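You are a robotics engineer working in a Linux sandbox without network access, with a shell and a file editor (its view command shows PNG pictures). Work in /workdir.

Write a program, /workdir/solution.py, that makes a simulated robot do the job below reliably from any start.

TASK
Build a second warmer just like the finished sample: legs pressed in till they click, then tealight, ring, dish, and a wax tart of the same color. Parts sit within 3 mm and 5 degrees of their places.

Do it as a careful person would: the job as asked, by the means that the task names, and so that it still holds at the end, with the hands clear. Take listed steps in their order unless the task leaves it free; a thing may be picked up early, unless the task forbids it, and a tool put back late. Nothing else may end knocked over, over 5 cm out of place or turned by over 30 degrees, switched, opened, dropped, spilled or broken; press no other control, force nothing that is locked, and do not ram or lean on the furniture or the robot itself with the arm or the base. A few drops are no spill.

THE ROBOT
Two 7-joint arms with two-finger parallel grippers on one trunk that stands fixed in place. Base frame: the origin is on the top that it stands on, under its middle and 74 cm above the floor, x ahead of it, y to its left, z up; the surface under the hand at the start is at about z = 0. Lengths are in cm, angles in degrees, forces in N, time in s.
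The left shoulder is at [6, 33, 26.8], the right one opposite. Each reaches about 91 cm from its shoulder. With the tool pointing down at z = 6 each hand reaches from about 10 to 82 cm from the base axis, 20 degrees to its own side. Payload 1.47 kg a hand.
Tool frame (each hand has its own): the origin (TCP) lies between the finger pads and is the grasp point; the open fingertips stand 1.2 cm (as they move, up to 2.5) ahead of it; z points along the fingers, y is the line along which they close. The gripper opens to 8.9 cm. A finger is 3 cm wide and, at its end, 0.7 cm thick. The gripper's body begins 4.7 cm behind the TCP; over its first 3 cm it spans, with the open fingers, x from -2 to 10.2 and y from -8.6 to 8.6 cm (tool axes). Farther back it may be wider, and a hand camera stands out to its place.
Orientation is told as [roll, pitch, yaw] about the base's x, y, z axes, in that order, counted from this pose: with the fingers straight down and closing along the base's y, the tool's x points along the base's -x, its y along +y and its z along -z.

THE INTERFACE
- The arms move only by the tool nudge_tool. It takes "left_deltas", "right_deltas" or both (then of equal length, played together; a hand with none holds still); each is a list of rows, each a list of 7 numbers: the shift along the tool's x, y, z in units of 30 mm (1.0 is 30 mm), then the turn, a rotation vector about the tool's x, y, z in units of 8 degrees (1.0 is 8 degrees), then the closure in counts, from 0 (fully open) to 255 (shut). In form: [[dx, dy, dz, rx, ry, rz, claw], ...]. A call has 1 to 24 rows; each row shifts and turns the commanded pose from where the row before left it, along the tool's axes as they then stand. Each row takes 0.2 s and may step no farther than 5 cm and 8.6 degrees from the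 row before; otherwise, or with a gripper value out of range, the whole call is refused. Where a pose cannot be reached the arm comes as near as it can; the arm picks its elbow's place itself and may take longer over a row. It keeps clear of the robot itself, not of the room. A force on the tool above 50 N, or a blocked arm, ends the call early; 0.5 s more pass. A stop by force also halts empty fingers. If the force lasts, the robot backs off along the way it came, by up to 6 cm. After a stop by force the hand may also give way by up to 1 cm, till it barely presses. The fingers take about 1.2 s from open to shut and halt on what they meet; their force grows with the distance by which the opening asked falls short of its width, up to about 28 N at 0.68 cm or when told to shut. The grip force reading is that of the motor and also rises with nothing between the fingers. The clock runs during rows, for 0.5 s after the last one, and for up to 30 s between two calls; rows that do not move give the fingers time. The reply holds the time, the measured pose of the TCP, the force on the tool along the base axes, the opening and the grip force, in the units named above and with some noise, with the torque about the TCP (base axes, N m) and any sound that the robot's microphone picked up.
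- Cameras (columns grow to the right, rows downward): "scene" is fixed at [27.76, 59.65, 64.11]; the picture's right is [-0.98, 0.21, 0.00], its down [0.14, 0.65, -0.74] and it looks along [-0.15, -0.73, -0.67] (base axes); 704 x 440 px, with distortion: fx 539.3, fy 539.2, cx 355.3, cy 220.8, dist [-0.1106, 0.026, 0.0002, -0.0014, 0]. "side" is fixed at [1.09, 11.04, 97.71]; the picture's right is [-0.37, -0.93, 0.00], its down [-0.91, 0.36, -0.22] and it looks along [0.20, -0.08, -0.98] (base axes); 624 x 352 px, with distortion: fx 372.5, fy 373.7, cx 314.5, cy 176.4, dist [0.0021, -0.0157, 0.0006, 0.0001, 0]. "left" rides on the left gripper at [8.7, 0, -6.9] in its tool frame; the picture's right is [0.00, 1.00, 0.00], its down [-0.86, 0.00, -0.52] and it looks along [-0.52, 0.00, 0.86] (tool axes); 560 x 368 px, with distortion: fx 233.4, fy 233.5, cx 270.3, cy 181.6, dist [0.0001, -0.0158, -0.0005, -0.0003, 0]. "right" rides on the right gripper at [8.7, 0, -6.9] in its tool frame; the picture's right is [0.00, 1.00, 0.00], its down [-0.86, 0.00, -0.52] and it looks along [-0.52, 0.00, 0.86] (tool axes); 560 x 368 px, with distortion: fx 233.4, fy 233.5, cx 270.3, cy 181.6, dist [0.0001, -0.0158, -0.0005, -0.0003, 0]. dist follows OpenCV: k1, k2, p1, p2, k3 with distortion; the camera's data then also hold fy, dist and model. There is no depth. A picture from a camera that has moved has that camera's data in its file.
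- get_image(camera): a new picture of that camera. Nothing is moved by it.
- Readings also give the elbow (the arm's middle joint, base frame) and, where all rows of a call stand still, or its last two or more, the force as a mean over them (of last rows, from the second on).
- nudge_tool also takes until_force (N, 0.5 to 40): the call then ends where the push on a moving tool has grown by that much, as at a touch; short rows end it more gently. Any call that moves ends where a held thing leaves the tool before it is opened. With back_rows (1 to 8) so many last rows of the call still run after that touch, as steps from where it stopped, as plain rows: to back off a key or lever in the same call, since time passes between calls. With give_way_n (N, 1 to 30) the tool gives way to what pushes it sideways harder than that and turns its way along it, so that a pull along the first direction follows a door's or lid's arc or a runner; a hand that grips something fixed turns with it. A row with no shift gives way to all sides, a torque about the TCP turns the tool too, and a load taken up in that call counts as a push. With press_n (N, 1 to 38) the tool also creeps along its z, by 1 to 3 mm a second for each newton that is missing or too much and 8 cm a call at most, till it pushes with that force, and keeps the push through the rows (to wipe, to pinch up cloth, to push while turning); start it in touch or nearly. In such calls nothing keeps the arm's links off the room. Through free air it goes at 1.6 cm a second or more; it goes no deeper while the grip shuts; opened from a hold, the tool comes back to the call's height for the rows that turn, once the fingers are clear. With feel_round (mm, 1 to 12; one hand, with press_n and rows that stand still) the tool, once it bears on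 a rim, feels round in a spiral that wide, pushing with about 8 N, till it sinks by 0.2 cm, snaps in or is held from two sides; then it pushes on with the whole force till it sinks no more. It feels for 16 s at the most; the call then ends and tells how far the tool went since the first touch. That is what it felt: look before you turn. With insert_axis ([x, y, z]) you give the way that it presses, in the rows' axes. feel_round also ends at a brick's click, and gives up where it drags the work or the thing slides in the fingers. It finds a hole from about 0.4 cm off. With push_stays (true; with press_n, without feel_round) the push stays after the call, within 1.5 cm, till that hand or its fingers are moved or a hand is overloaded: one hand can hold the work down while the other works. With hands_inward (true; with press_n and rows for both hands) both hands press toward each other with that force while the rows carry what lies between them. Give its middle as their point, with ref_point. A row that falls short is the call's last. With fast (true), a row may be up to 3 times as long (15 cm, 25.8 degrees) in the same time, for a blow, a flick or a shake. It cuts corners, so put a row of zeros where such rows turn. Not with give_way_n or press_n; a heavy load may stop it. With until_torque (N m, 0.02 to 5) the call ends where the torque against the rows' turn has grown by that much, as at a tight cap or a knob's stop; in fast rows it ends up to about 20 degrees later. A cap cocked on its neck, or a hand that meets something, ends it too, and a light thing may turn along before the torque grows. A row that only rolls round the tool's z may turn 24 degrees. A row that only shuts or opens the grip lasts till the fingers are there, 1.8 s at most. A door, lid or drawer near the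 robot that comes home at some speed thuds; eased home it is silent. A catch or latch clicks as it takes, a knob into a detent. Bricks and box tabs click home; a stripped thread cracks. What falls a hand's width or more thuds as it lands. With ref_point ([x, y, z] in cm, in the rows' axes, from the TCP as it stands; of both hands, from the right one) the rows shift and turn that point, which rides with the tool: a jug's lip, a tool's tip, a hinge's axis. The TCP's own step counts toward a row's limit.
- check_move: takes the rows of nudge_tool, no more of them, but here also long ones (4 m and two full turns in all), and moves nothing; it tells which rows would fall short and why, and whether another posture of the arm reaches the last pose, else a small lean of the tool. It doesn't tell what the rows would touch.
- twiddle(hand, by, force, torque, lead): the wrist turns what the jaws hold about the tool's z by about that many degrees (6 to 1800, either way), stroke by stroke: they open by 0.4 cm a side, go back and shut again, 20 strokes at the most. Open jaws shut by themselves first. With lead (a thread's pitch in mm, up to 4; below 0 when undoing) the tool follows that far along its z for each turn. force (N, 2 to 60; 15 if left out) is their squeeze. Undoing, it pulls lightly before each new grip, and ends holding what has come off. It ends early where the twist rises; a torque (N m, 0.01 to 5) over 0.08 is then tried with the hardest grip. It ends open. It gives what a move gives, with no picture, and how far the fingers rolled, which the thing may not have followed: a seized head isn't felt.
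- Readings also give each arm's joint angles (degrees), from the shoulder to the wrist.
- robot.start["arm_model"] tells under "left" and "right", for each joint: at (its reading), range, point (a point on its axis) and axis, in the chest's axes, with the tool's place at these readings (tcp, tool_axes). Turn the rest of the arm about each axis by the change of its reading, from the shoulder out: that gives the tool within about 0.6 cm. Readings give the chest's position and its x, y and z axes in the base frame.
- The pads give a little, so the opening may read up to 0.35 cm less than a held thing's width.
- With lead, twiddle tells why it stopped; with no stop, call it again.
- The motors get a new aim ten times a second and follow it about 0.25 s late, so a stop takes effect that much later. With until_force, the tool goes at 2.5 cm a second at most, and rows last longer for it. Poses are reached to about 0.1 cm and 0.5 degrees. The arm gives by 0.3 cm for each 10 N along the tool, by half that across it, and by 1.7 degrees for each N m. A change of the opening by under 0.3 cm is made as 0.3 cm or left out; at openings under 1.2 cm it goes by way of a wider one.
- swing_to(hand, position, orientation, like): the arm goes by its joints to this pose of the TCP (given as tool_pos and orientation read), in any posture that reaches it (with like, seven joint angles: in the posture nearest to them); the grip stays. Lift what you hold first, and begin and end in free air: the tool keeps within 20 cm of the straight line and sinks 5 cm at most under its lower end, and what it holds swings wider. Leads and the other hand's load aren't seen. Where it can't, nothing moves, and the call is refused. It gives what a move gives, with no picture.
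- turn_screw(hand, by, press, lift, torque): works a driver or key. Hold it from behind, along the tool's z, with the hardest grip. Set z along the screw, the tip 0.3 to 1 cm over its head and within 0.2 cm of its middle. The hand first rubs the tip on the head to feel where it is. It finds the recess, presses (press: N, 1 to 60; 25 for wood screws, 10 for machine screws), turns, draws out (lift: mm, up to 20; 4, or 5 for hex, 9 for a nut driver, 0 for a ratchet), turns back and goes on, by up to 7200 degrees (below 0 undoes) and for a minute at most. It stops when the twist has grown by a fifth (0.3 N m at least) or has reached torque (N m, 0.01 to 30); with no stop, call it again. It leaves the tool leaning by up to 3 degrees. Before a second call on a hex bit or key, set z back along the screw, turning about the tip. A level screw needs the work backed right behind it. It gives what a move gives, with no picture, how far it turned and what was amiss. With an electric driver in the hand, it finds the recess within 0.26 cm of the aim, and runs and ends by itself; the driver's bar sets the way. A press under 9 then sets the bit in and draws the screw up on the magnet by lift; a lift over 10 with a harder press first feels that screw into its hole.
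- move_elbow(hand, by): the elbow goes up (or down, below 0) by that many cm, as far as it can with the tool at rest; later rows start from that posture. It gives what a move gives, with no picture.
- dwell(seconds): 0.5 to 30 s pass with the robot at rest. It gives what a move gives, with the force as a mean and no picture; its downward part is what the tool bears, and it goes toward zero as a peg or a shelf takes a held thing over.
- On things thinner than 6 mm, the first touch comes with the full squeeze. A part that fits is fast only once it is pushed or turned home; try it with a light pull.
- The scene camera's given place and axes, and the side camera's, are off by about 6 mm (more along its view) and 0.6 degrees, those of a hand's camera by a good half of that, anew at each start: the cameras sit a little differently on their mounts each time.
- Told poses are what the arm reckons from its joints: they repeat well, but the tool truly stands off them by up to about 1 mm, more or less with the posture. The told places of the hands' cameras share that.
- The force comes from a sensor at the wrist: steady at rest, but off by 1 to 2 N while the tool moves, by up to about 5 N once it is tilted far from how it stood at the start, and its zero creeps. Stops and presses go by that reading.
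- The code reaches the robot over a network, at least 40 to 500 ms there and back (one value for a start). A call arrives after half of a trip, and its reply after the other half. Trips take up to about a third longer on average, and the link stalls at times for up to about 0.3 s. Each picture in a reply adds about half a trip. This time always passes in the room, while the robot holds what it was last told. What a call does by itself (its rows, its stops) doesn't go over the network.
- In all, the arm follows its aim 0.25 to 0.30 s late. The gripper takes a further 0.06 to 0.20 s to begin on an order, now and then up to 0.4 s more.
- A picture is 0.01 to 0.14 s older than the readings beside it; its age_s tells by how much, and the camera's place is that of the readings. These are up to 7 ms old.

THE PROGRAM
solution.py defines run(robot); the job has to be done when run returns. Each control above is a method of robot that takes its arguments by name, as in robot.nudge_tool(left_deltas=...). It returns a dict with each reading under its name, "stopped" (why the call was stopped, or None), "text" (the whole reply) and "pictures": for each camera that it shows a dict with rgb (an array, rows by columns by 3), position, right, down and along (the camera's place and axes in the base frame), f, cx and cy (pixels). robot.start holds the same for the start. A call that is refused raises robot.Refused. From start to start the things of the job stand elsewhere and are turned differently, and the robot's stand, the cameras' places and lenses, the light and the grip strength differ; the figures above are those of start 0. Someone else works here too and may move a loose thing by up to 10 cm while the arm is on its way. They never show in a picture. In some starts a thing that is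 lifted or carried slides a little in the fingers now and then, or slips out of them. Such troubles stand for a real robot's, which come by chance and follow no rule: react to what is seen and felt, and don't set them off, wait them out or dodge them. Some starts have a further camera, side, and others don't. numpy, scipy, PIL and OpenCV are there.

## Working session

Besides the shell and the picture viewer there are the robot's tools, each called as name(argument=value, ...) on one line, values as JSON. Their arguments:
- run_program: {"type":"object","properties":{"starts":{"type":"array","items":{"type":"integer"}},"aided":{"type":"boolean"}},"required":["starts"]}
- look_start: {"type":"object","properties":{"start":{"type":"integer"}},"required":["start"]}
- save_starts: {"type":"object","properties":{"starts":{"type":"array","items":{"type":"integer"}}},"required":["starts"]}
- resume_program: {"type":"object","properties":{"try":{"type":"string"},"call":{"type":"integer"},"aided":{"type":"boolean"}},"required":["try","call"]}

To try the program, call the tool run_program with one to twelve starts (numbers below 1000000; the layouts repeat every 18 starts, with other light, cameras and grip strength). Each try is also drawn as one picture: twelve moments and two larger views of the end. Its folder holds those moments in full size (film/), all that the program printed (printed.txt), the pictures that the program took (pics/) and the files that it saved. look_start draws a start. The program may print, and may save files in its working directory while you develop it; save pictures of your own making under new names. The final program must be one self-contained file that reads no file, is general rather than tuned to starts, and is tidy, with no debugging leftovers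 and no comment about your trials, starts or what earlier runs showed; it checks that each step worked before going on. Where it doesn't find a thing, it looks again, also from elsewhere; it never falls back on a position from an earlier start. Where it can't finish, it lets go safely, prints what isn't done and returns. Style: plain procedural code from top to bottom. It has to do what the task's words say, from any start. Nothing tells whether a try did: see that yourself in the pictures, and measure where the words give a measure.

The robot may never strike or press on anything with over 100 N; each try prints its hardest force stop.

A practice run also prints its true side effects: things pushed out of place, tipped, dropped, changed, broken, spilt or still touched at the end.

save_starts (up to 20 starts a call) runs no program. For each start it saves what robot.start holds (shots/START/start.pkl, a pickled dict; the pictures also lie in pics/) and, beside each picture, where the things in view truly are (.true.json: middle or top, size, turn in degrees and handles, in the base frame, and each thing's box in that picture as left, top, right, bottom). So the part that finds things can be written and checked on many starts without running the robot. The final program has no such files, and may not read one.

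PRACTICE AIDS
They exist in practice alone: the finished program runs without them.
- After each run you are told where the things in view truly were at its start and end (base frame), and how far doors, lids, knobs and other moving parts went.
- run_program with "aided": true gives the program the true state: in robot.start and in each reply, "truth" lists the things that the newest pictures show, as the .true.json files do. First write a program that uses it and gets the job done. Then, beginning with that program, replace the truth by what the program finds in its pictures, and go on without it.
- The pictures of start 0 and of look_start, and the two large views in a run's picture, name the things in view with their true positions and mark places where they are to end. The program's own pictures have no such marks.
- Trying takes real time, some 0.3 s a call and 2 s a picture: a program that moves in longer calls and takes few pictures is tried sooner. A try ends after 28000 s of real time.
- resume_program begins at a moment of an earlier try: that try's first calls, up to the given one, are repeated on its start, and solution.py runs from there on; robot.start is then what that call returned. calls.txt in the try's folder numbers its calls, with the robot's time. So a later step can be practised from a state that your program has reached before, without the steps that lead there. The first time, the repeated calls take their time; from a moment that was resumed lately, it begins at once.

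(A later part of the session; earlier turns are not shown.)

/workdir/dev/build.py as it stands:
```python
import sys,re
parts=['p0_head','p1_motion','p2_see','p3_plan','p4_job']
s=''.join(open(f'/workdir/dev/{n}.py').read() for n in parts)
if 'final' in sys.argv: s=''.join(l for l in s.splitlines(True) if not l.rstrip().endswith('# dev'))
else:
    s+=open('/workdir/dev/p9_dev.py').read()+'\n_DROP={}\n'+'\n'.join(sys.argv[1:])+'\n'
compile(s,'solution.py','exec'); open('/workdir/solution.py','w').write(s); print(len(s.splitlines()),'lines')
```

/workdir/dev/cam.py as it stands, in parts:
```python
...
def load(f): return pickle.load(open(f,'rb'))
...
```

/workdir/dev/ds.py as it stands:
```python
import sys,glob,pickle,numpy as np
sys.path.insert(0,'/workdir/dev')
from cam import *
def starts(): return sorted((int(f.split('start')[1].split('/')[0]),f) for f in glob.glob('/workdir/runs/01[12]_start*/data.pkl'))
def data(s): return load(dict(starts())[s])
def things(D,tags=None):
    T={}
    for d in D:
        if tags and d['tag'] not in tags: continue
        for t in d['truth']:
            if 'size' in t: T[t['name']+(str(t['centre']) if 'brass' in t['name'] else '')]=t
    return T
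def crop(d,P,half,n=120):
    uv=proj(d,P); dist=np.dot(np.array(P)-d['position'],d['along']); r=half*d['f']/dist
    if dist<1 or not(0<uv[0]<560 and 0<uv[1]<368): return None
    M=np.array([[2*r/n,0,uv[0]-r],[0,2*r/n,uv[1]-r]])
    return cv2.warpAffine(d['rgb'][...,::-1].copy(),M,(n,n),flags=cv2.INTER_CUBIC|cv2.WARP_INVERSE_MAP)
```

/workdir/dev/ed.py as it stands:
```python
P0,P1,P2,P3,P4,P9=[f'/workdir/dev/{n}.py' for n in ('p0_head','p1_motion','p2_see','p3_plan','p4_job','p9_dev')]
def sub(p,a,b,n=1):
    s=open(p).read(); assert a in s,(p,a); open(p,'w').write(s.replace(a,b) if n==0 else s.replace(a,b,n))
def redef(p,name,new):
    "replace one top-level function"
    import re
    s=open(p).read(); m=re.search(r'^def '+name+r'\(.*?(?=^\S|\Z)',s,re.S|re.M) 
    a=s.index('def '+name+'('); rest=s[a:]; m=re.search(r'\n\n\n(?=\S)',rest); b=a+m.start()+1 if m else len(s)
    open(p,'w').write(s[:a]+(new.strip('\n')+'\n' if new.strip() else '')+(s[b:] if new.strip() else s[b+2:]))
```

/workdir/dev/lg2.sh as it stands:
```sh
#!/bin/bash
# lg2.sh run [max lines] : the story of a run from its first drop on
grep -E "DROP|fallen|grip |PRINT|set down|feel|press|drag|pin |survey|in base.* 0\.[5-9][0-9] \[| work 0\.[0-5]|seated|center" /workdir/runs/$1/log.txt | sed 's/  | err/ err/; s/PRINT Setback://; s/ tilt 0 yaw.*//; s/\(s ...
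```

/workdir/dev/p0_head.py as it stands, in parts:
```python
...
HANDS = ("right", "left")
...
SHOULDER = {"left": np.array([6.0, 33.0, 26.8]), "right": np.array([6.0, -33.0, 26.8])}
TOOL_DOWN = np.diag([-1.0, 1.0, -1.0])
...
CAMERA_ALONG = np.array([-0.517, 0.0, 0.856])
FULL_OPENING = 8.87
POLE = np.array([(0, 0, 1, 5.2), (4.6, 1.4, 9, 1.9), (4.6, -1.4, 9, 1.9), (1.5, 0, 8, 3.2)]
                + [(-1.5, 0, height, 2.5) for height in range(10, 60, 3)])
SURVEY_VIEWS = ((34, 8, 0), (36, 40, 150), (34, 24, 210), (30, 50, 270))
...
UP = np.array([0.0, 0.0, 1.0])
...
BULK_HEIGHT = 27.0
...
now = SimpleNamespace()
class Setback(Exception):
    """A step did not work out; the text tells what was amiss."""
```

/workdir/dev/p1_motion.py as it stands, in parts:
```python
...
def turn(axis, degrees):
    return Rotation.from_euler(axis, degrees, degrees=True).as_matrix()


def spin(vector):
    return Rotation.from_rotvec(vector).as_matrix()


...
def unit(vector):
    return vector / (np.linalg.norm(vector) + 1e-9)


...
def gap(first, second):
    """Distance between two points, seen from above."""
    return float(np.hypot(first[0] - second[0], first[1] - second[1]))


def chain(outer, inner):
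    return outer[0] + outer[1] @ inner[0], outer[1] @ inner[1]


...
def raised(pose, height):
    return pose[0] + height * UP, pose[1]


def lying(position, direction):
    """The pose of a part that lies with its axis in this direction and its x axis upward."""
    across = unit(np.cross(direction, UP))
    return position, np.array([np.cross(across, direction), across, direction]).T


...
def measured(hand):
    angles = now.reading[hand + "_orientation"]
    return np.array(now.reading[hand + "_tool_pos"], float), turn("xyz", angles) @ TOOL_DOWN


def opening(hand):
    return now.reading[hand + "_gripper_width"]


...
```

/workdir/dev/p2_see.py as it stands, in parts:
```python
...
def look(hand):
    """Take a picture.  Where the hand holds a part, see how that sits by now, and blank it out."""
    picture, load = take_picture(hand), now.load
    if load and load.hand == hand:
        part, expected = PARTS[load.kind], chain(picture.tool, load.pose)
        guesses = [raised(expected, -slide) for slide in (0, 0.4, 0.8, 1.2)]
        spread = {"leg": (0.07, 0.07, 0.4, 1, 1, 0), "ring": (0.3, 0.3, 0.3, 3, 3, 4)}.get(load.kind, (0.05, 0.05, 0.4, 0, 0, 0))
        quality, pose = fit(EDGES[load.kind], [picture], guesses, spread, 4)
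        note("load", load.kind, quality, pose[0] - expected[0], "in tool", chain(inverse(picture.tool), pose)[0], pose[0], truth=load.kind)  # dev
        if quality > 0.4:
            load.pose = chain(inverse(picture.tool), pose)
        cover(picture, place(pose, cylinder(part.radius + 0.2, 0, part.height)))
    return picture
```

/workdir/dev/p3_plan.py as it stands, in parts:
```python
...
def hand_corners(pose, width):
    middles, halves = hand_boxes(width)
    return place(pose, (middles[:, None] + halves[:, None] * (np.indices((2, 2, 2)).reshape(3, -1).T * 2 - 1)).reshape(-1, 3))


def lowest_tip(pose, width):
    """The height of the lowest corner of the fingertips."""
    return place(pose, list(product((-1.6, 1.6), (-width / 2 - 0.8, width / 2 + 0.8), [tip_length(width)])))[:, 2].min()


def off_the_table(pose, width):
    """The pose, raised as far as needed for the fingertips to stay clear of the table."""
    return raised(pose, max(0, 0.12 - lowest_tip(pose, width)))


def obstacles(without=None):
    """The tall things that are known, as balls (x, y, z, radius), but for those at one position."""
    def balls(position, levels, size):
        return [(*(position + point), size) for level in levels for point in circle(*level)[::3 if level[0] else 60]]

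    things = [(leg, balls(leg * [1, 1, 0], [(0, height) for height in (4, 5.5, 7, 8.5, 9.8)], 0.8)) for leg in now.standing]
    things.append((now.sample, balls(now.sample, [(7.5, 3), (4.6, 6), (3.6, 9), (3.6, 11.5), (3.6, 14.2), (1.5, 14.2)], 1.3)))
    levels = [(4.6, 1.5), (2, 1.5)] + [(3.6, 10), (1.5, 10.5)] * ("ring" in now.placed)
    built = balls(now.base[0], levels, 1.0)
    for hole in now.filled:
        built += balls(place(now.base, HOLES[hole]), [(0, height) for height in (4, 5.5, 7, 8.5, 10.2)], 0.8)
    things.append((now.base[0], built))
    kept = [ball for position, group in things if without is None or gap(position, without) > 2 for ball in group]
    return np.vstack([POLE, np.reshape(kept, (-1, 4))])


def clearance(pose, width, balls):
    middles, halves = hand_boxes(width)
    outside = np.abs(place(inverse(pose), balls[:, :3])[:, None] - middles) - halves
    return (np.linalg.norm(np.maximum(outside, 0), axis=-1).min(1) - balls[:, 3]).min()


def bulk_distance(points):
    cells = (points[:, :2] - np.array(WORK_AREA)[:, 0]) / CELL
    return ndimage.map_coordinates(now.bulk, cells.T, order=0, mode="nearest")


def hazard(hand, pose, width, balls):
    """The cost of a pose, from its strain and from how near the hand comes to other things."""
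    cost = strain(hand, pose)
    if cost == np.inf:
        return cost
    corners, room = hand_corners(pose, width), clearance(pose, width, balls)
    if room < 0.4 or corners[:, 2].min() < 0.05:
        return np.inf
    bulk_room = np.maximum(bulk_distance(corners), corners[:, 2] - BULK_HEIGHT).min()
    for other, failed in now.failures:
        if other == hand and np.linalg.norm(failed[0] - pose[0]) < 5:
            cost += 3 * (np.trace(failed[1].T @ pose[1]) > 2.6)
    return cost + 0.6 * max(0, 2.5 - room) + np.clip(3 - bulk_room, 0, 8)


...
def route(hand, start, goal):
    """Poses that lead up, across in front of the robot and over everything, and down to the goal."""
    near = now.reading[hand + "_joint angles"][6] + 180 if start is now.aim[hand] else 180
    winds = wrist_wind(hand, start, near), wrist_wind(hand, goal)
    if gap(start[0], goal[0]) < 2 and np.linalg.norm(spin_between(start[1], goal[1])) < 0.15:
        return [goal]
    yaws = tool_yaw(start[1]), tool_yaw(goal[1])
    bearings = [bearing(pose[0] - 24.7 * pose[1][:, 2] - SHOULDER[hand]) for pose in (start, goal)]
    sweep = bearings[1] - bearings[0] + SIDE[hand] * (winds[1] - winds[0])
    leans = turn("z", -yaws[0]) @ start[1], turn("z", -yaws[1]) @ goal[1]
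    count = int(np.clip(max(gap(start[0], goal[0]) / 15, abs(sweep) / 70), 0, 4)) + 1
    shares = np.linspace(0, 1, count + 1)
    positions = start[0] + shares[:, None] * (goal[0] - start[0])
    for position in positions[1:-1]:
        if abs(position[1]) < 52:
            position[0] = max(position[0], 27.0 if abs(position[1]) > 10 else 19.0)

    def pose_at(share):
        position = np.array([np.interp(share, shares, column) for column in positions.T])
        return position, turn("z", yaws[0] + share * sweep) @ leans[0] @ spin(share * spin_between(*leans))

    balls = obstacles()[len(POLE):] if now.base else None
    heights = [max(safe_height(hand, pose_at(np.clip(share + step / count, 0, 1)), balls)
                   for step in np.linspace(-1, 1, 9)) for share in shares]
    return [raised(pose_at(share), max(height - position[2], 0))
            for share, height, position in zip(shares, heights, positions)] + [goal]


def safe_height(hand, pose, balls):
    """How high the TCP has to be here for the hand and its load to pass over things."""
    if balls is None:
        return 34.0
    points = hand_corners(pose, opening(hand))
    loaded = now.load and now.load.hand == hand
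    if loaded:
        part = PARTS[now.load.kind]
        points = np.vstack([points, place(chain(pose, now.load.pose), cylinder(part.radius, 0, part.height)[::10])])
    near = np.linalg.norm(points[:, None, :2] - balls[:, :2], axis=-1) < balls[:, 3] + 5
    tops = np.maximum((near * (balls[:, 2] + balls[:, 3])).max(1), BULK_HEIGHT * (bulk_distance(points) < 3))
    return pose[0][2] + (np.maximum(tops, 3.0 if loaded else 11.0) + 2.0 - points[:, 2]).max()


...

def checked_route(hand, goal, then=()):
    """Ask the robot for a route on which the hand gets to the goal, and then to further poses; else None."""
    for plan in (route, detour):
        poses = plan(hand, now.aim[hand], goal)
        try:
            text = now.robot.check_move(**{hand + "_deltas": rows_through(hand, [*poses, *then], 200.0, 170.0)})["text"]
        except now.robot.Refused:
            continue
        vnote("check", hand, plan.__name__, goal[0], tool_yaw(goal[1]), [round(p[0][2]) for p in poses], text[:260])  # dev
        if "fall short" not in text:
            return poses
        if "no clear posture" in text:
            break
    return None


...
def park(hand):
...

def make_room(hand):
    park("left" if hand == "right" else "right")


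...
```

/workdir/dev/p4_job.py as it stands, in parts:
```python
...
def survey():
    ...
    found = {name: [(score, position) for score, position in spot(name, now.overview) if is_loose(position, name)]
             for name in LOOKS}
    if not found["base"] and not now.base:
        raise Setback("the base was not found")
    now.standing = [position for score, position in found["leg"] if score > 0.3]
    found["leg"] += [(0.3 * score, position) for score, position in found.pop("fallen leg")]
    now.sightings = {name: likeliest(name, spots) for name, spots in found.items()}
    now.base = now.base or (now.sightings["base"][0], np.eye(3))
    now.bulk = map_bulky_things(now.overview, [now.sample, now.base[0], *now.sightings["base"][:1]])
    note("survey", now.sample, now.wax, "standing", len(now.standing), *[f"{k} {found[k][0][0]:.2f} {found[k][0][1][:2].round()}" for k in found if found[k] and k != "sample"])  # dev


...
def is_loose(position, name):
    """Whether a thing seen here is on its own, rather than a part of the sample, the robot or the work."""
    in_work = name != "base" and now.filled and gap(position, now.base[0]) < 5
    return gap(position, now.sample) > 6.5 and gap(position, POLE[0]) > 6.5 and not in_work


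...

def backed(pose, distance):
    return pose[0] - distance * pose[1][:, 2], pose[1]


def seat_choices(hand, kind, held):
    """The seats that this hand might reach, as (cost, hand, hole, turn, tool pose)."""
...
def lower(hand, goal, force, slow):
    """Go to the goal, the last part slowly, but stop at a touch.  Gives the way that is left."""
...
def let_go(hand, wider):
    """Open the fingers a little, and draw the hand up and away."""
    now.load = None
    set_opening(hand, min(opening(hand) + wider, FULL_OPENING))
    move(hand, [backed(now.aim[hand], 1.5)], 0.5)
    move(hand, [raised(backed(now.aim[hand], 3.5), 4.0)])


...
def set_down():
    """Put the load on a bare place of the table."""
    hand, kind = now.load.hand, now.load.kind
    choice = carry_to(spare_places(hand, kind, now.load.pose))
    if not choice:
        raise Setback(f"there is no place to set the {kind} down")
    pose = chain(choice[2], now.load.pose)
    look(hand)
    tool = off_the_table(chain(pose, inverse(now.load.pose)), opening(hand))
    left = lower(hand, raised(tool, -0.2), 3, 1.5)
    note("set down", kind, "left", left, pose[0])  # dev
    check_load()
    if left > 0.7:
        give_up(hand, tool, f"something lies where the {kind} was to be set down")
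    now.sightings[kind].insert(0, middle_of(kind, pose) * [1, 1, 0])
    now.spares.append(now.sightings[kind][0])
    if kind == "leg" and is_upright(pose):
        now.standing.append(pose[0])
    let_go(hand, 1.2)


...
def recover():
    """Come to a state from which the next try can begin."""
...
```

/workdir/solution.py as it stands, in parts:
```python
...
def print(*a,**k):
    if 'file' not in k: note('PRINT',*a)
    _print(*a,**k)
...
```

View /workdir/dev/v.png

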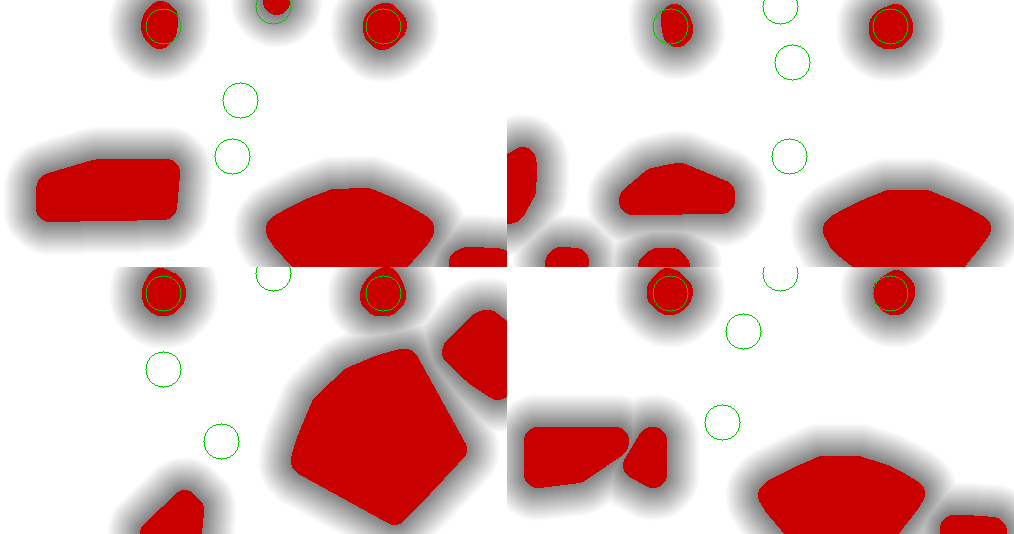

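```bash
cd /workdir && python3 - <<'EOF'
import sys; sys.path.insert(0,'/workdir/dev')
from ed import *
sub(P0,'''POLE = np.array([(0, 0, 1, 5.2), (4.6, 1.4, 9, 1.9), (4.6, -1.4, 9, 1.9), (1.5, 0, 8, 3.2)]
                + [(-1.5, 0, height, 2.5) for height in range(10, 60, 3)])''','''ROBOT_FEET = ((0, 0), (6, 33), (6, -33))
ROBOT_BALLS = np.array([(0, 0, 1, 5.2), (4.6, 1.4, 9, 1.9), (4.6, -1.4, 9, 1.9), (1.5, 0, 8, 3.2)]
                       + [(-1.5, 0, height, 2.5) for height in range(10, 60, 3)]
                       + [(6, y, height, 4.4) for y in (33, -33) for height in range(2, 28, 3)])''')
sub(P3,"np.vstack([POLE, np.reshape","np.vstack([ROBOT_BALLS, np.reshape")
sub(P3,"obstacles()[len(POLE):]","obstacles()[len(ROBOT_BALLS):]")
sub(P4,"return gap(position, now.sample) > 6.5 and gap(position, POLE[0]) > 6.5 and not in_work","return min(gap(position, other) for other in (now.sample, *ROBOT_FEET)) > 6.5 and not in_work")
sub(P4,"[now.sample, now.base[0], *now.sightings[\"base\"][:1]])","[now.sample, now.base[0], *now.sightings[\"base\"][:1], *ROBOT_FEET])")
sub(P3,'''def checked_route(''','''def sidestep(hand, start, goal):
    """A route on which the hand first draws back, and away from the other arm."""
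    back = backed(start, 4.0)
    aside = back[0] + 6 * unit((back[0] - SHOULDER[other_hand(hand)]) * [1, 1, 0]), back[1]
    is_free = now.base and clearance(raised(aside, -3.0), opening(hand), obstacles()) > 0.5
    return [back, aside, *route(hand, aside, goal)] if is_free else route(hand, start, goal)


def checked_route(''')
sub(P3,"for plan in (route, detour):","for plan in (route, detour, sidestep):")
sub(P3,'''        if "no clear posture" in text:
            break''','''        if "no clear posture" in text or (plan is detour and "other arm" not in text):
            break''')
sub(P3,'''def make_room(hand):
    park("left" if hand == "right" else "right")''','''def other_hand(hand):
    return "left" if hand == "right" else "right"


def make_room(hand):
    park(other_hand(hand))''')
sub(P4,'''def backed(pose, distance):
    return pose[0] - distance * pose[1][:, 2], pose[1]


''','')
sub(P1,'''def lying(position''','''def backed(pose, distance):
    return pose[0] - distance * pose[1][:, 2], pose[1]


def lying(position''')
sub(P2,"for slide in (0, 0.4, 0.8, 1.2)]","for slide in np.arange(0, part.depth + 0.5, 0.4)]")
sub(P4,'''    if not choice:
        raise Setback(f"there is no place to set the {kind} down")
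    pose = chain(choice[2], now.load.pose)
''','''    if not choice:
        raise Setback(f"there is no place to set the {kind} down")
    pose = chain(choice[2], now.load.pose)
''')
redef(P4,'tidy_up','''
def put_away():
    """Be rid of the load: on a bare place, or else straight down from where the hand is."""
    hand = now.load.hand
    try:
        set_down()
    except Setback:
        if now.load:
            position, axes = measured(hand)
            now.aim[hand] = position, axes
            lower(hand, off_the_table((position * [1, 1, 0], axes), opening(hand)), 3, 3.0)
            let_go(hand, 1.2)


def tidy_up():
    recover()
    if now.load:
        put_away()
    for hand in HANDS:
        park(hand)
''')
EOF
grep -n "POLE" dev/p*.py; python3 dev/build.py "_DROP={'leg':(0.6,2,2,12)}"
```

```text
1681 lines
```

run_program(starts=[21,38,44,23], aided=true)

```text
start 21: the program ran to its end; ended at 747 s after 427 calls; force stops 0; side effects: none; picture: runs/028_start21/film.png
truly, at the start (base frame, cm): warmer base middle [27.5, -9.9, 1.2], turned -90.0 degrees; tall tealight middle [12.2, -13.5, 1.1], turned 13.0 degrees; warmer ring middle [35.2, -26.4, 1.4], turned -135.0 degrees; warmer dish middle [6.5, -22.6, 1.3], turned -130.0 degrees; pink wax tart middle [20.5, 1.0, 0.9], turned -171.0 degrees; brass leg middle [37.5, 15.5, 5.9], turned -98.0 degrees; brass leg middle [36.8, 10.6, 5.9], turned -98.0 degrees; brass leg middle [36.1, 5.6, 5.9], turned -98.0 degrees; sample warmer middle [45.0, -12.0, 7.7], turned -90.0 degrees; ring rest middle [30.6, -26.0, 0.5], turned -108.0 degrees; green wax tart middle [34.0, -37.0, 0.9], turned -90.0 degrees; leaflet middle [55.6, -50.0, 13.3], turned 90.0 degrees; leg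 block middle [36.8, 10.6, 1.0], turned -98.0 degrees; carousel turntable middle [73.0, -22.0, 10.3], turned 90.0 degrees
truly, at the end (base frame, cm): warmer base middle [27.5, -10.0, 1.2], turned -90.0 degrees; tall tealight middle [27.4, -10.0, 2.7], turned -18.0 degrees; warmer ring middle [27.4, -10.0, 10.0], turned -90.0 degrees; warmer dish middle [27.4, -9.9, 10.1], turned 48.0 degrees; pink wax tart middle [27.4, -9.9, 10.2], turned -104.0 degrees; brass leg middle [31.1, -10.0, 6.3], turned 38.0 degrees; brass leg middle [25.7, -6.9, 6.3], turned 83.0 degrees; brass leg middle [25.7, -13.1, 6.3], turned -126.0 degrees
Setback: the leg slipped out of the fingers.
Setback: the leg slipped out of the fingers.
Setback: the fingers did not get round the leg.
Setback: the fingers did not get round the tealight.
The warmer is built.

start 38: the program ran to its end; ended at 566 s after 433 calls; force stops 0; side effects: none; picture: runs/028_start38/film.png
truly, at the start (base frame, cm): warmer base middle [16.4, 3.3, 1.2], turned -58.0 degrees; tall tealight middle [22.6, 36.2, 1.1], turned 14.0 degrees; warmer ring middle [37.1, -13.1, 0.4], turned -82.0 degrees; warmer dish middle [8.4, -15.3, 1.3], turned 156.0 degrees; pink wax tart middle [29.3, 20.9, 0.9], turned -52.0 degrees; brass leg middle [40.9, 23.6, 5.9], turned -87.0 degrees; brass leg middle [41.1, 18.6, 5.9], turned -87.0 degrees; brass leg middle [41.4, 13.6, 5.9], turned -87.0 degrees; sample warmer middle [45.0, 3.0, 7.7], turned -90.0 degrees; green wax tart middle [34.0, -22.0, 0.9], turned -90.0 degrees; ring rest middle [26.5, -12.0, 0.5], turned -90.0 degrees; leg block middle [41.1, 18.6, 1.0], turned -87.0 degrees; carousel turntable middle [73.0, -7.0, 10.3], turned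 90.0 degrees; leaflet middle [55.6, -35.0, 13.3], turned 90.0 degrees; teal party t-shirt middle [76.4, 38.0, 0.2], its own corners (two of the hem, then the upper outer ends) [[99.5, 54.7, 0.2], [99.5, 21.4, 0.2], [64.9, 12.8, 0.3], [64.9, 63.2, 0.3]], the middle of its top edge [56.1, 38.0, 0.2], 100% lying open
truly, at the end (base frame, cm): warmer base middle [16.3, 3.3, 1.2], turned -58.0 degrees; tall tealight middle [16.3, 3.2, 2.7], turned -89.0 degrees; warmer ring middle [16.3, 3.3, 10.0], turned -58.0 degrees; warmer dish middle [16.3, 3.3, 10.1], turned 128.0 degrees; pink wax tart middle [16.3, 3.2, 10.2], turned -93.0 degrees; brass leg middle [16.5, -0.3, 6.3], turned -58.0 degrees; brass leg middle [19.4, 5.2, 6.3], turned 109.0 degrees; brass leg middle [13.2, 5.0, 6.3], turned 136.0 degrees
Setback: the leg slipped out of the fingers.
Setback: the leg slipped out of the fingers.
Setback: the fingers did not get round the ring.
The warmer is built.

start 44: the program ran to its end; ended at 652 s after 424 calls; force stops 0; side effects: none; picture: runs/028_start44/film.png
truly, at the start (base frame, cm): warmer base middle [16.5, -3.7, 1.2], turned -40.0 degrees; tall tealight middle [13.8, 11.5, 1.1], turned -139.0 degrees; warmer ring middle [27.1, -21.0, 1.4], turned 50.0 degrees; warmer dish middle [10.5, -19.3, 1.3], turned 126.0 degrees; pink wax tart middle [31.4, 26.8, 0.9], turned -143.0 degrees; brass leg middle [44.5, 15.8, 5.9], turned -102.0 degrees; brass leg middle [43.4, 10.9, 5.9], turned -102.0 degrees; brass leg middle [42.4, 6.0, 5.9], turned -102.0 degrees; sample warmer middle [45.0, -7.0, 7.7], turned -90.0 degrees; leg block middle [43.4, 10.9, 1.0], turned -102.0 degrees; green wax tart middle [34.0, -32.0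, 0.9], turned -90.0 degrees; ring rest middle [26.5, -22.0, 0.5], turned -90.0 degrees; leaflet middle [55.6, -45.0, 13.3], turned 90.0 degrees; carousel turntable middle [73.0, -17.0, 10.3], turned 90.0 degrees
truly, at the end (base frame, cm): warmer base middle [16.4, -3.6, 1.2], turned -40.0 degrees; tall tealight middle [16.4, -3.7, 2.7], turned -164.0 degrees; warmer ring middle [16.4, -3.6, 10.0], turned 80.0 degrees; warmer dish middle [16.4, -3.6, 10.1], turned 10.0 degrees; pink wax tart middle [16.4, -3.4, 10.2], turned 160.0 degrees; brass leg middle [12.9, -3.0, 6.3], turned -175.0 degrees; brass leg middle [17.6, -7.0, 6.3], turned 110.0 degrees; brass leg middle [18.7, -0.9, 6.3], turned -82.0 degrees
Setback: the leg slipped out of the fingers.
Setback: the leg slipped out of the fingers.
Setback: the leg slipped out of the fingers.
The warmer is built.

start 23: the program ran to its end; ended at 514 s after 356 calls; force stops 0; side effects: none; picture: runs/028_start23/film.png
truly, at the start (base frame, cm): warmer base middle [34.3, -32.7, 1.2], turned -53.0 degrees; tall tealight middle [15.3, -0.1, 1.1], turned 92.0 degrees; warmer ring middle [54.3, -61.9, 0.4], turned 153.0 degrees; warmer dish middle [41.7, -49.6, 1.3], turned 112.0 degrees; pink wax tart middle [17.8, -26.1, 0.9], turned 37.0 degrees; brass leg middle [22.9, -4.8, 5.9], turned -36.0 degrees; brass leg middle [26.9, -7.8, 5.9], turned -36.0 degrees; brass leg middle [31.0, -10.7, 5.9], turned -36.0 degrees; sample warmer middle [50.9, -15.6, 7.7], turned -45.0 degrees; leg block middle [26.9, -7.8, 1.0], turned -36.0 degrees; ring rest middle [48.4, -39.3, 0.5], turned -45.0 degrees; green wax tart middle [60.8, -41.0, 0.9], turned -45.0 degrees
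truly, at the end (base frame, cm): warmer base middle [34.3, -32.7, 1.2], turned -53.0 degrees; tall tealight middle [34.4, -32.8, 2.7], turned 53.0 degrees; warmer ring middle [34.3, -32.8, 10.0], turned 67.0 degrees; warmer dish middle [34.4, -32.8, 10.1], turned 179.0 degrees; pink wax tart middle [34.3, -32.8, 10.2], turned 77.0 degrees; brass leg middle [31.0, -31.3, 6.3], turned -120.0 degrees; brass leg middle [34.7, -36.3, 6.3], turned -18.0 degrees; brass leg middle [37.2, -30.6, 6.3], turned -40.0 degrees
The warmer is built.
```

```bash
cd /workdir && grep -h center runs/028_*/log.txt; dev/lg2.sh 028_start21 22; dev/lg2.sh 028_start44 22
```

```text
713 #56 center 0.79 dish [-0.08 0.01] tart [-0.30 -0.03] 0.26 
732 #57 center 0.83 dish [-0.09 0.03] tart [-0.07 0.06] 0.05 
488 #45 center 0.83 dish [0.08 -0.01] tart [-0.03 0.14] 0.17 
503 #46 center 0.91 dish [0.08 -0.03] tart [-0.03 -0.00] 0.07 
555 #56 center 0.88 dish [-0.05 -0.03] tart [-0.06 -0.08] 0.07 
638 #57 center 0.85 dish [0.03 0.02] tart [0.04 0.14] 0.13 
234 #21 FORCED DROP leg [33.85 .43 20.71] 
234 #21 DROP ended brass  [ 6.6 10.8  1.7] tilt 110; 
234 #21  the leg slipped out of the fingers. 
259 #24 fallen .29 .36 .34 .53 .73 .47 [-.28 -.90 -.34] [34.01 1.01 1.76] err [.01 .11 .06] tilt 110 yaw 87
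266 #24 grip leg right cost 7.35 yaw -107.56 lean 20.09 crowd .02 at [1.97 .00 5.20] True 
286 #25 FORCED DROP leg [26.09 15.41 11.20] 
286 #25 DROP ended brass  [-1.4 24.5  0.7] tilt 92; 
286 #25  the leg slipped out of the fingers. 
312 #28 fallen .52 .75 .50 .75 .74 .49 [.02 -1.00 -.03] [26.02 14.66 .71] err [.02 .06 .01] tilt 92 yaw 90
320 #28 grip leg right cost .89 yaw -88.67 lean 46.76 crowd .00 at [2.36 .00 5.93] True 
327 #29  the fingers did not get round the leg. 
350 #32 fallen .49 .72 .47 .73 .71 .48 [.02 -1.00 -.03] [26.00 14.64 .73] err [.00 .04 .03] tilt 92 yaw 90
363 #32 grip leg right cost 3.15 yaw -268.65 lean 36.74 crowd .00 at [2.43 -.00 6.42] True 
390 #34 feel leg 0 0 left .17 True
396 #34 press 5 [-.10 -.02 -.27] F [-3.20 -.10 16.80] True 
412 #35 grip leg right cost .73 yaw -135.00 lean .00 crowd .00 at [.00 .00 7.73] True 
439 #37 feel leg 0 0 left .20 True
447 #37 press 6 [.00 .03 -.13] F [-1.30 .20 19.10] True 
464 #38 grip tealight right cost 2.45 yaw -105.00 lean .00 crowd .00 at [.45 -.00 3.42] True 
469 #39  the fingers did not get round the tealight. 
497 #40 grip tealight left cost 2.81 yaw 90.00 lean .00 crowd .00 at [.45 -.00 3.42] True 
529 #42 feel tealight 0 0 left -.14 True
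168 #18 FORCED DROP leg [23.38 -3.14 15.00] 
168 #18 DROP ended brass  [ 15.  -11.    0.7] tilt 92; 
168 #18  the leg slipped out of the fingers. 
194 #21 fallen .53 .72 .57 .72 .73 .57 [-.89 -.45 -.03] [31.41 -14.76 .75] err [.01 -.06 .05] tilt 92 yaw 86
201 #21 grip leg right cost 9.89 yaw -153.43 lean 19.49 crowd .14 at [2.34 .00 4.95] True 
212 #22  the leg slipped out of the fingers. 
233 #25 fallen .49 .64 .49 .66 .65 .49 [-.94 -.35 -.03] [31.72 -15.00 .76] err [.02 .00 .06] tilt 92 yaw 81
240 #25 grip leg right cost 10.03 yaw -159.57 lean 19.64 crowd .27 at [2.34 .00 4.95] True 
265 #27 set down leg left .25 [33.25 19.25 .69] 
286 #30 fallen .49 .74 .48 .73 .73 .51 [-.71 -.70 -.03] [30.17 15.92 .74] err [-.03 -.08 .04] tilt 92 yaw 106
292 #30 grip leg right cost .43 yaw -135.64 lean 56.59 crowd .00 at [2.20 .00 6.41] True 
316 #32 feel leg 0 0 left .16 True
321 #32 press 4 [.02 .03 -.15] F [.40 -.60 16.20] True 
335 #33 grip leg right cost .11 yaw -135.00 lean .00 crowd .00 at [.00 .00 7.73] True 
358 #35 feel leg 0 0 left .23 True
364 #35 press 6 [.03 .05 -.14] F [.50 -.60 18.90] True 
379 #36 grip leg right cost .64 yaw -120.00 lean .00 crowd .00 at [.00 .00 7.73] True 
391 #37  the leg slipped out of the fingers. 
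404 #38 grip leg right cost .64 yaw -120.00 lean .00 crowd .00 at [.00 .00 7.73] True 
427 #40 feel leg 0 0 left .48 True
434 #40 feel leg .13 0 left .06 True
441 #40 press 7 [-.01 -.11 -.22] F [-1.70 -3.50 22.80] True 
```

```bash
cd /workdir && awk '$1>319 && $1<330' runs/028_start21/moves.txt | cut -c1-200; grep -E "^32[0-9] " runs/028_start21/log.txt | cut -c1-170
```

```text
320.0 right 2 {} [26.22, 7.8, 8.16] [-0.2, 46.9, -88.6] F [-0.4, -0.4, -0.2] w 3.21  
321.5 right 1 {} [26.17, 7.79, 8.15] [-0.1, 46.7, -88.6] F [-0.3, -0.1, 0.1] w 2.28  
324.4 right 2 {'until_force': 6} [25.98, 10.12, 6.12] [-0.2, 46.7, -88.6] F [-0.4, 0.1, 0.0] w 2.28  
326.9 right 7 {'until_force': 5} [25.93, 12.4, 4.09] [-0.2, 46.7, -88.7] F [-0.5, -0.3, -0.3] w 2.28  stopped in row 7 (right hand): the arm was blocked; the commanded pose is now the measured one
328.6 right 1 {} [25.94, 12.42, 4.13] [-0.1, 46.7, -88.6] F [-0.6, -0.3, -0.3] w 3.21  
320 #28 grip leg right cost 0.89 yaw -88.67 lean 46.76 crowd 0.00 at [2.36 0.00 5.93] True 
322 #29 pregrasp leg 0.78 [25.78 19.33 0.86]  | err [-0.22 4.73 4.76] tilt 92 yaw 90
327 #29 PRINT Setback: the fingers did not get round the leg. 
```

```bash
cd /workdir && awk '$2>323 && $2<330' runs/028_start21/calls.txt | head; ls runs/028_start21/film; cat > /tmp/x.py <<'EOF'
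import numpy as np
from PIL import Image
def run(robot):
    r=robot.start
    print({k:r[k] for k in r if k.startswith('right') or k=='stopped'})
    for c in ('scene','side','left'):
        try: Image.fromarray(np.asarray(robot.get_image(camera=c)['pictures'][c]['rgb'],np.uint8)).save(c+'_x.png')
        except Exception as e: print(c,e)
EOF
cp /tmp/x.py solution.py; python3 -c "
import pickle
s=pickle.load(open('/workdir/shots/3/start.pkl','rb'))
import pprint; pprint.pprint(s['arm_model']['right'],width=200,compact=True)"
```

```text
187 324.4 s nudge_tool
188 326.9 s nudge_tool
189 328.6 s nudge_tool
00_0s.png
01_36s.png
02_62s.png
03_98s.png
04_145s.png
05_182s.png
06_251s.png
07_305s.png
08_423s.png
09_582s.png
10_652s.png
11_747s.png
{'at': [102.24, -32.27, -86.13, 109.57, -33.35, 75.57, -153.75],
 'axis': [[0.0, 0.0, 1.0], [-0.9773, -0.2121, 0.0], [0.1132, -0.5218, 0.8455], [-0.2448, 0.8101, 0.5327], [0.8694, 0.4266, -0.2492], [-0.4404, 0.8978, 0.0004], [-0.0002, 0.0003, -1.0]],
 'point': [[6.0, -33.0, 0.0], [6.0, -33.0, 0.0], [9.32, -48.29, 24.78], [14.37, -46.89, 24.97], [47.48, -35.39, 22.7], [47.48, -35.39, 22.7], [54.3, -32.04, 13.0]],
 'range': [[-175.0, 175.0], [-116.0, 118.0], [-175.0, 175.0], [-3.0, 181.0], [-175.0, 175.0], [-95.0, 178.0], [-175.0, 175.0]],
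 'slides': [False, False, False, False, False, False, False],
 'tcp': [54.3, -32.04, -1.98],
 'tool_axes': [[-1.0, 0.0021, 0.0002], [0.0021, 1.0, 0.0003], [-0.0002, 0.0003, -1.0]]}
```

resume_program(try="028_start21", call=188, aided=true)

```text
start 21: the program ran to its end; ended at 329 s after 3 calls; force stops 0; side effects: none; picture: runs/029_start21/film.png
truly, at the start (base frame, cm): warmer base middle [27.5, -9.9, 1.2], turned -90.0 degrees; tall tealight middle [12.2, -13.5, 1.1], turned 13.0 degrees; warmer ring middle [35.2, -26.4, 1.4], turned -135.0 degrees; warmer dish middle [6.5, -22.6, 1.3], turned -130.0 degrees; pink wax tart middle [20.5, 1.0, 0.9], turned -171.0 degrees; brass leg middle [37.5, 15.5, 5.9], turned -98.0 degrees; brass leg middle [36.8, 10.6, 5.9], turned -98.0 degrees; brass leg middle [36.1, 5.6, 5.9], turned -98.0 degrees; sample warmer middle [45.0, -12.0, 7.7], turned -90.0 degrees; ring rest middle [30.6, -26.0, 0.5], turned -108.0 degrees; green wax tart middle [34.0, -37.0, 0.9], turned -90.0 degrees; leaflet middle [55.6, -50.0, 13.3], turned 90.0 degrees; leg block middle [36.8, 10.6, 1.0], turned -98.0 degrees; carousel turntable middle [73.0, -22.0, 10.3], turned 90.0 degrees
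truly, at the end (base frame, cm): warmer base middle [27.5, -10.0, 1.2], turned -90.0 degrees; tall tealight middle [12.2, -13.5, 1.1], turned 13.0 degrees; warmer ring middle [35.2, -26.4, 1.4], turned -135.0 degrees; warmer dish middle [6.5, -22.6, 1.3], turned -130.0 degrees; pink wax tart middle [20.5, 1.0, 0.9], turned -171.0 degrees; brass leg middle [37.5, 15.6, 5.9], turned -98.0 degrees; brass leg middle [26.0, 14.6, 0.7], turned 0.0 degrees; brass leg middle [25.7, -13.1, 6.3], turned -126.0 degrees; leg block middle [36.8, 10.6, 1.0], turned -98.0 degrees; sample warmer middle [45.0, -12.0, 7.7], turned -90.0 degrees; ring rest middle [30.6, -26.0, 0.5], turned -108.0 degrees
{'stopped': 'stopped in row 7 (right hand): the arm was blocked; the commanded pose is now the measured one', 'right_tool_pos': [25.94, 12.4, 4.08], 'right_orientation': [-0.2, 46.7, -88.7], 'right_ft_force': [-0.5, -0.3, -0.3], 'right_wrist_torque': [0.06, -0.05, -0.07], 'right_gripper_width': 2.28, 'right_grasp_force': 0.0, 'right_joint angles': [3.4, 42.0, 50.0, 149.1, -11.9, -29.8, -43.2], 'right_elbow': [27.9, -27.7, 46.31], "right joints allow a turn about the tool's z of": [320.0, -220.0]}
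```

```bash
cd /workdir/runs/029_start21 && ls && python3 -c "
from PIL import Image
import glob
f=Image.open('film.png'); print(f.size)
ims=[Image.open(x) for x in sorted(glob.glob('*_x.png')) if 'left' not in x]+[f.crop((0,600,640,1000))]
W=sum(i.width for i in ims); o=Image.new('RGB',(W,440)); x=0
for i in ims: o.paste(i,(x,0)); x+=i.width
o.save('/workdir/dev/v.png')"
```

```text
calls.txt
film
film.png
left_x.png
pics
printed.txt
scene_x.png
side_x.png
solution.py
(1280, 1000)
```

View /workdir/dev/v.png

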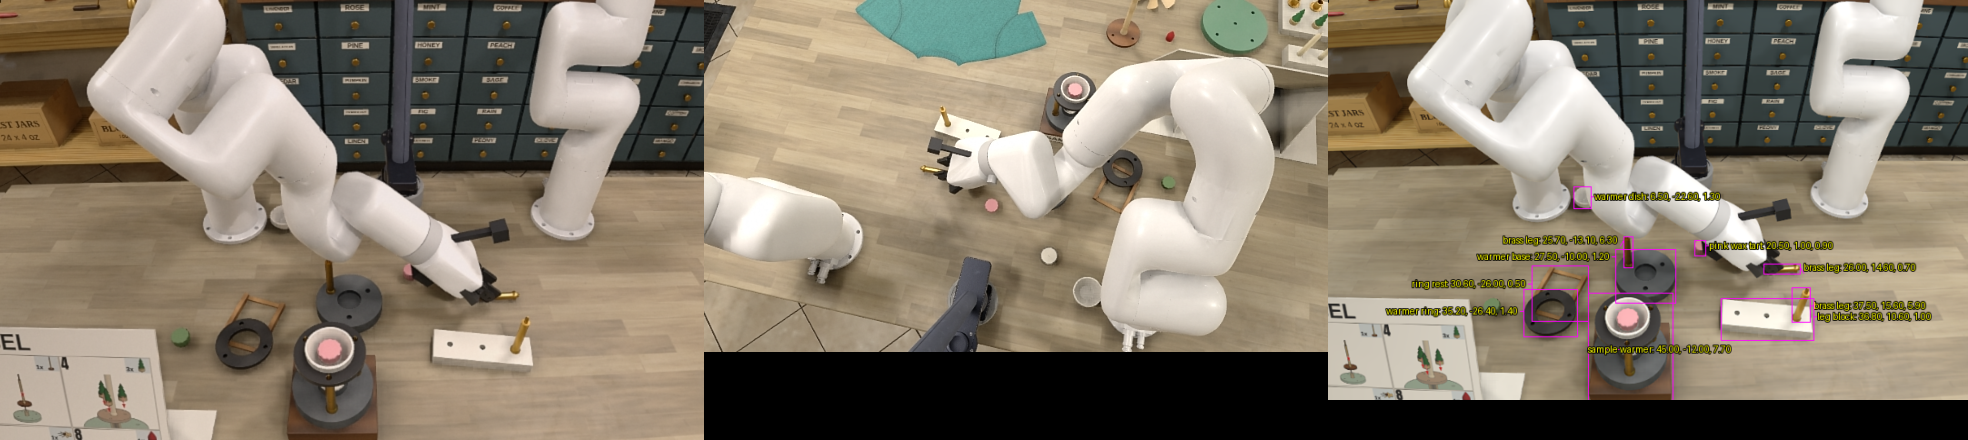

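```bash
cd /workdir && python3 - <<'EOF'
import sys; sys.path.insert(0,'/workdir/dev')
from ed import *
sub(P3,'''def lowest_tip(''','''def wrist_balls(hand, pose):
    """The middles of balls that fill the wrist's housing, which stands out toward the shoulder."""
    along, joint = pose[1][:, 2], pose[0] - 24.7 * pose[1][:, 2]
    across = unit(np.cross(along, (SHOULDER[hand] - joint) * [1, 1, 0]))
    return joint + 7.6 * np.cross(across, along) + np.outer((-3.0, 3.0), across)


def lowest_tip(''')
sub(P3,'''    corners, room = hand_corners(pose, width), clearance(pose, width, balls)
    if room''','''    corners, wrist = hand_corners(pose, width), wrist_balls(hand, pose)
    wrist_room = (np.linalg.norm(wrist[:, None] - balls[:, :3], axis=-1) - balls[:, 3]).min() - WRIST_RADIUS
    room = min(clearance(pose, width, balls), wrist_room)
    if room''')
sub(P3,'''    bulk_room = np.maximum(bulk_distance(corners), corners[:, 2] - BULK_HEIGHT).min()
''','''    bulk_room = min(np.maximum(bulk_distance(points), points[:, 2] - BULK_HEIGHT).min() - radius
                    for points, radius in ((corners, 0), (wrist, WRIST_RADIUS)))
''')
sub(P3,'''    points = hand_corners(pose, opening(hand))
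''','''    points = np.vstack([hand_corners(pose, opening(hand)), wrist_balls(hand, pose) - WRIST_RADIUS * UP])
''')
sub(P0,"FULL_OPENING = 8.87\n","FULL_OPENING = 8.87\nWRIST_RADIUS = 5.2\n")
EOF
cd dev && python3 -c "
from lab import *
pose=np.array([25.94,12.4,4.08]),turn('xyz',[-0.2,46.7,-88.7])@TOOL_DOWN
w=wrist_balls('right',pose); print(w, np.linalg.norm(w-[25.7,-13.1,10.2],axis=1)-0.8-5.2)
import pickle
m=pickle.load(open('/workdir/shots/3/start.pkl','rb'))['arm_model']['right']
q=[3.4,42.0,50.0,149.1,-11.9,-29.8,-43.2]; R=np.eye(3); t=np.zeros(3)
for k in range(7):
    a=np.array(m['axis'][k]); p=np.array(m['point'][k])
    print(k,R@p+t+[0,0,26.8],R@a)
    Rk=spin(a*np.radians(q[k]-m['at'][k])); t=t+R@(p-Rk@p); R=R@Rk
print(R@m['tcp']+t+[0,0,26.8])
"
```

```text
[[ 22.81 -10.64  15.74]
 [ 18.78  -7.65  19.04]] [0.72 6.48]
0 [  6.  -33.   26.8] [0. 0. 1.]
1 [  6.  -33.   26.8] [-0.06  1.    0.  ]
2 [ 25.58 -31.84  48.58] [0.67 0.04 0.74]
3 [ 27.84 -27.68  46.32] [-0.61  0.61  0.51]
4 [21.32 -9.46 17.01] [-0.35  0.37 -0.86]
5 [21.32 -9.46 17.01] [-0.74  0.45  0.5 ]
6 [26.23  1.53 14.37] [-0.02  0.73 -0.69]
[25.92 12.41  4.08]
```

```bash
cd /workdir && sed -i 's/np.outer((-3.0, 3.0), across)/np.outer((-4.5, 0, 4.5), across)/' dev/p3_plan.py && python3 dev/build.py "_DROP={'leg':(0.8,3,3,30)}"
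```

```text
1692 lines
```

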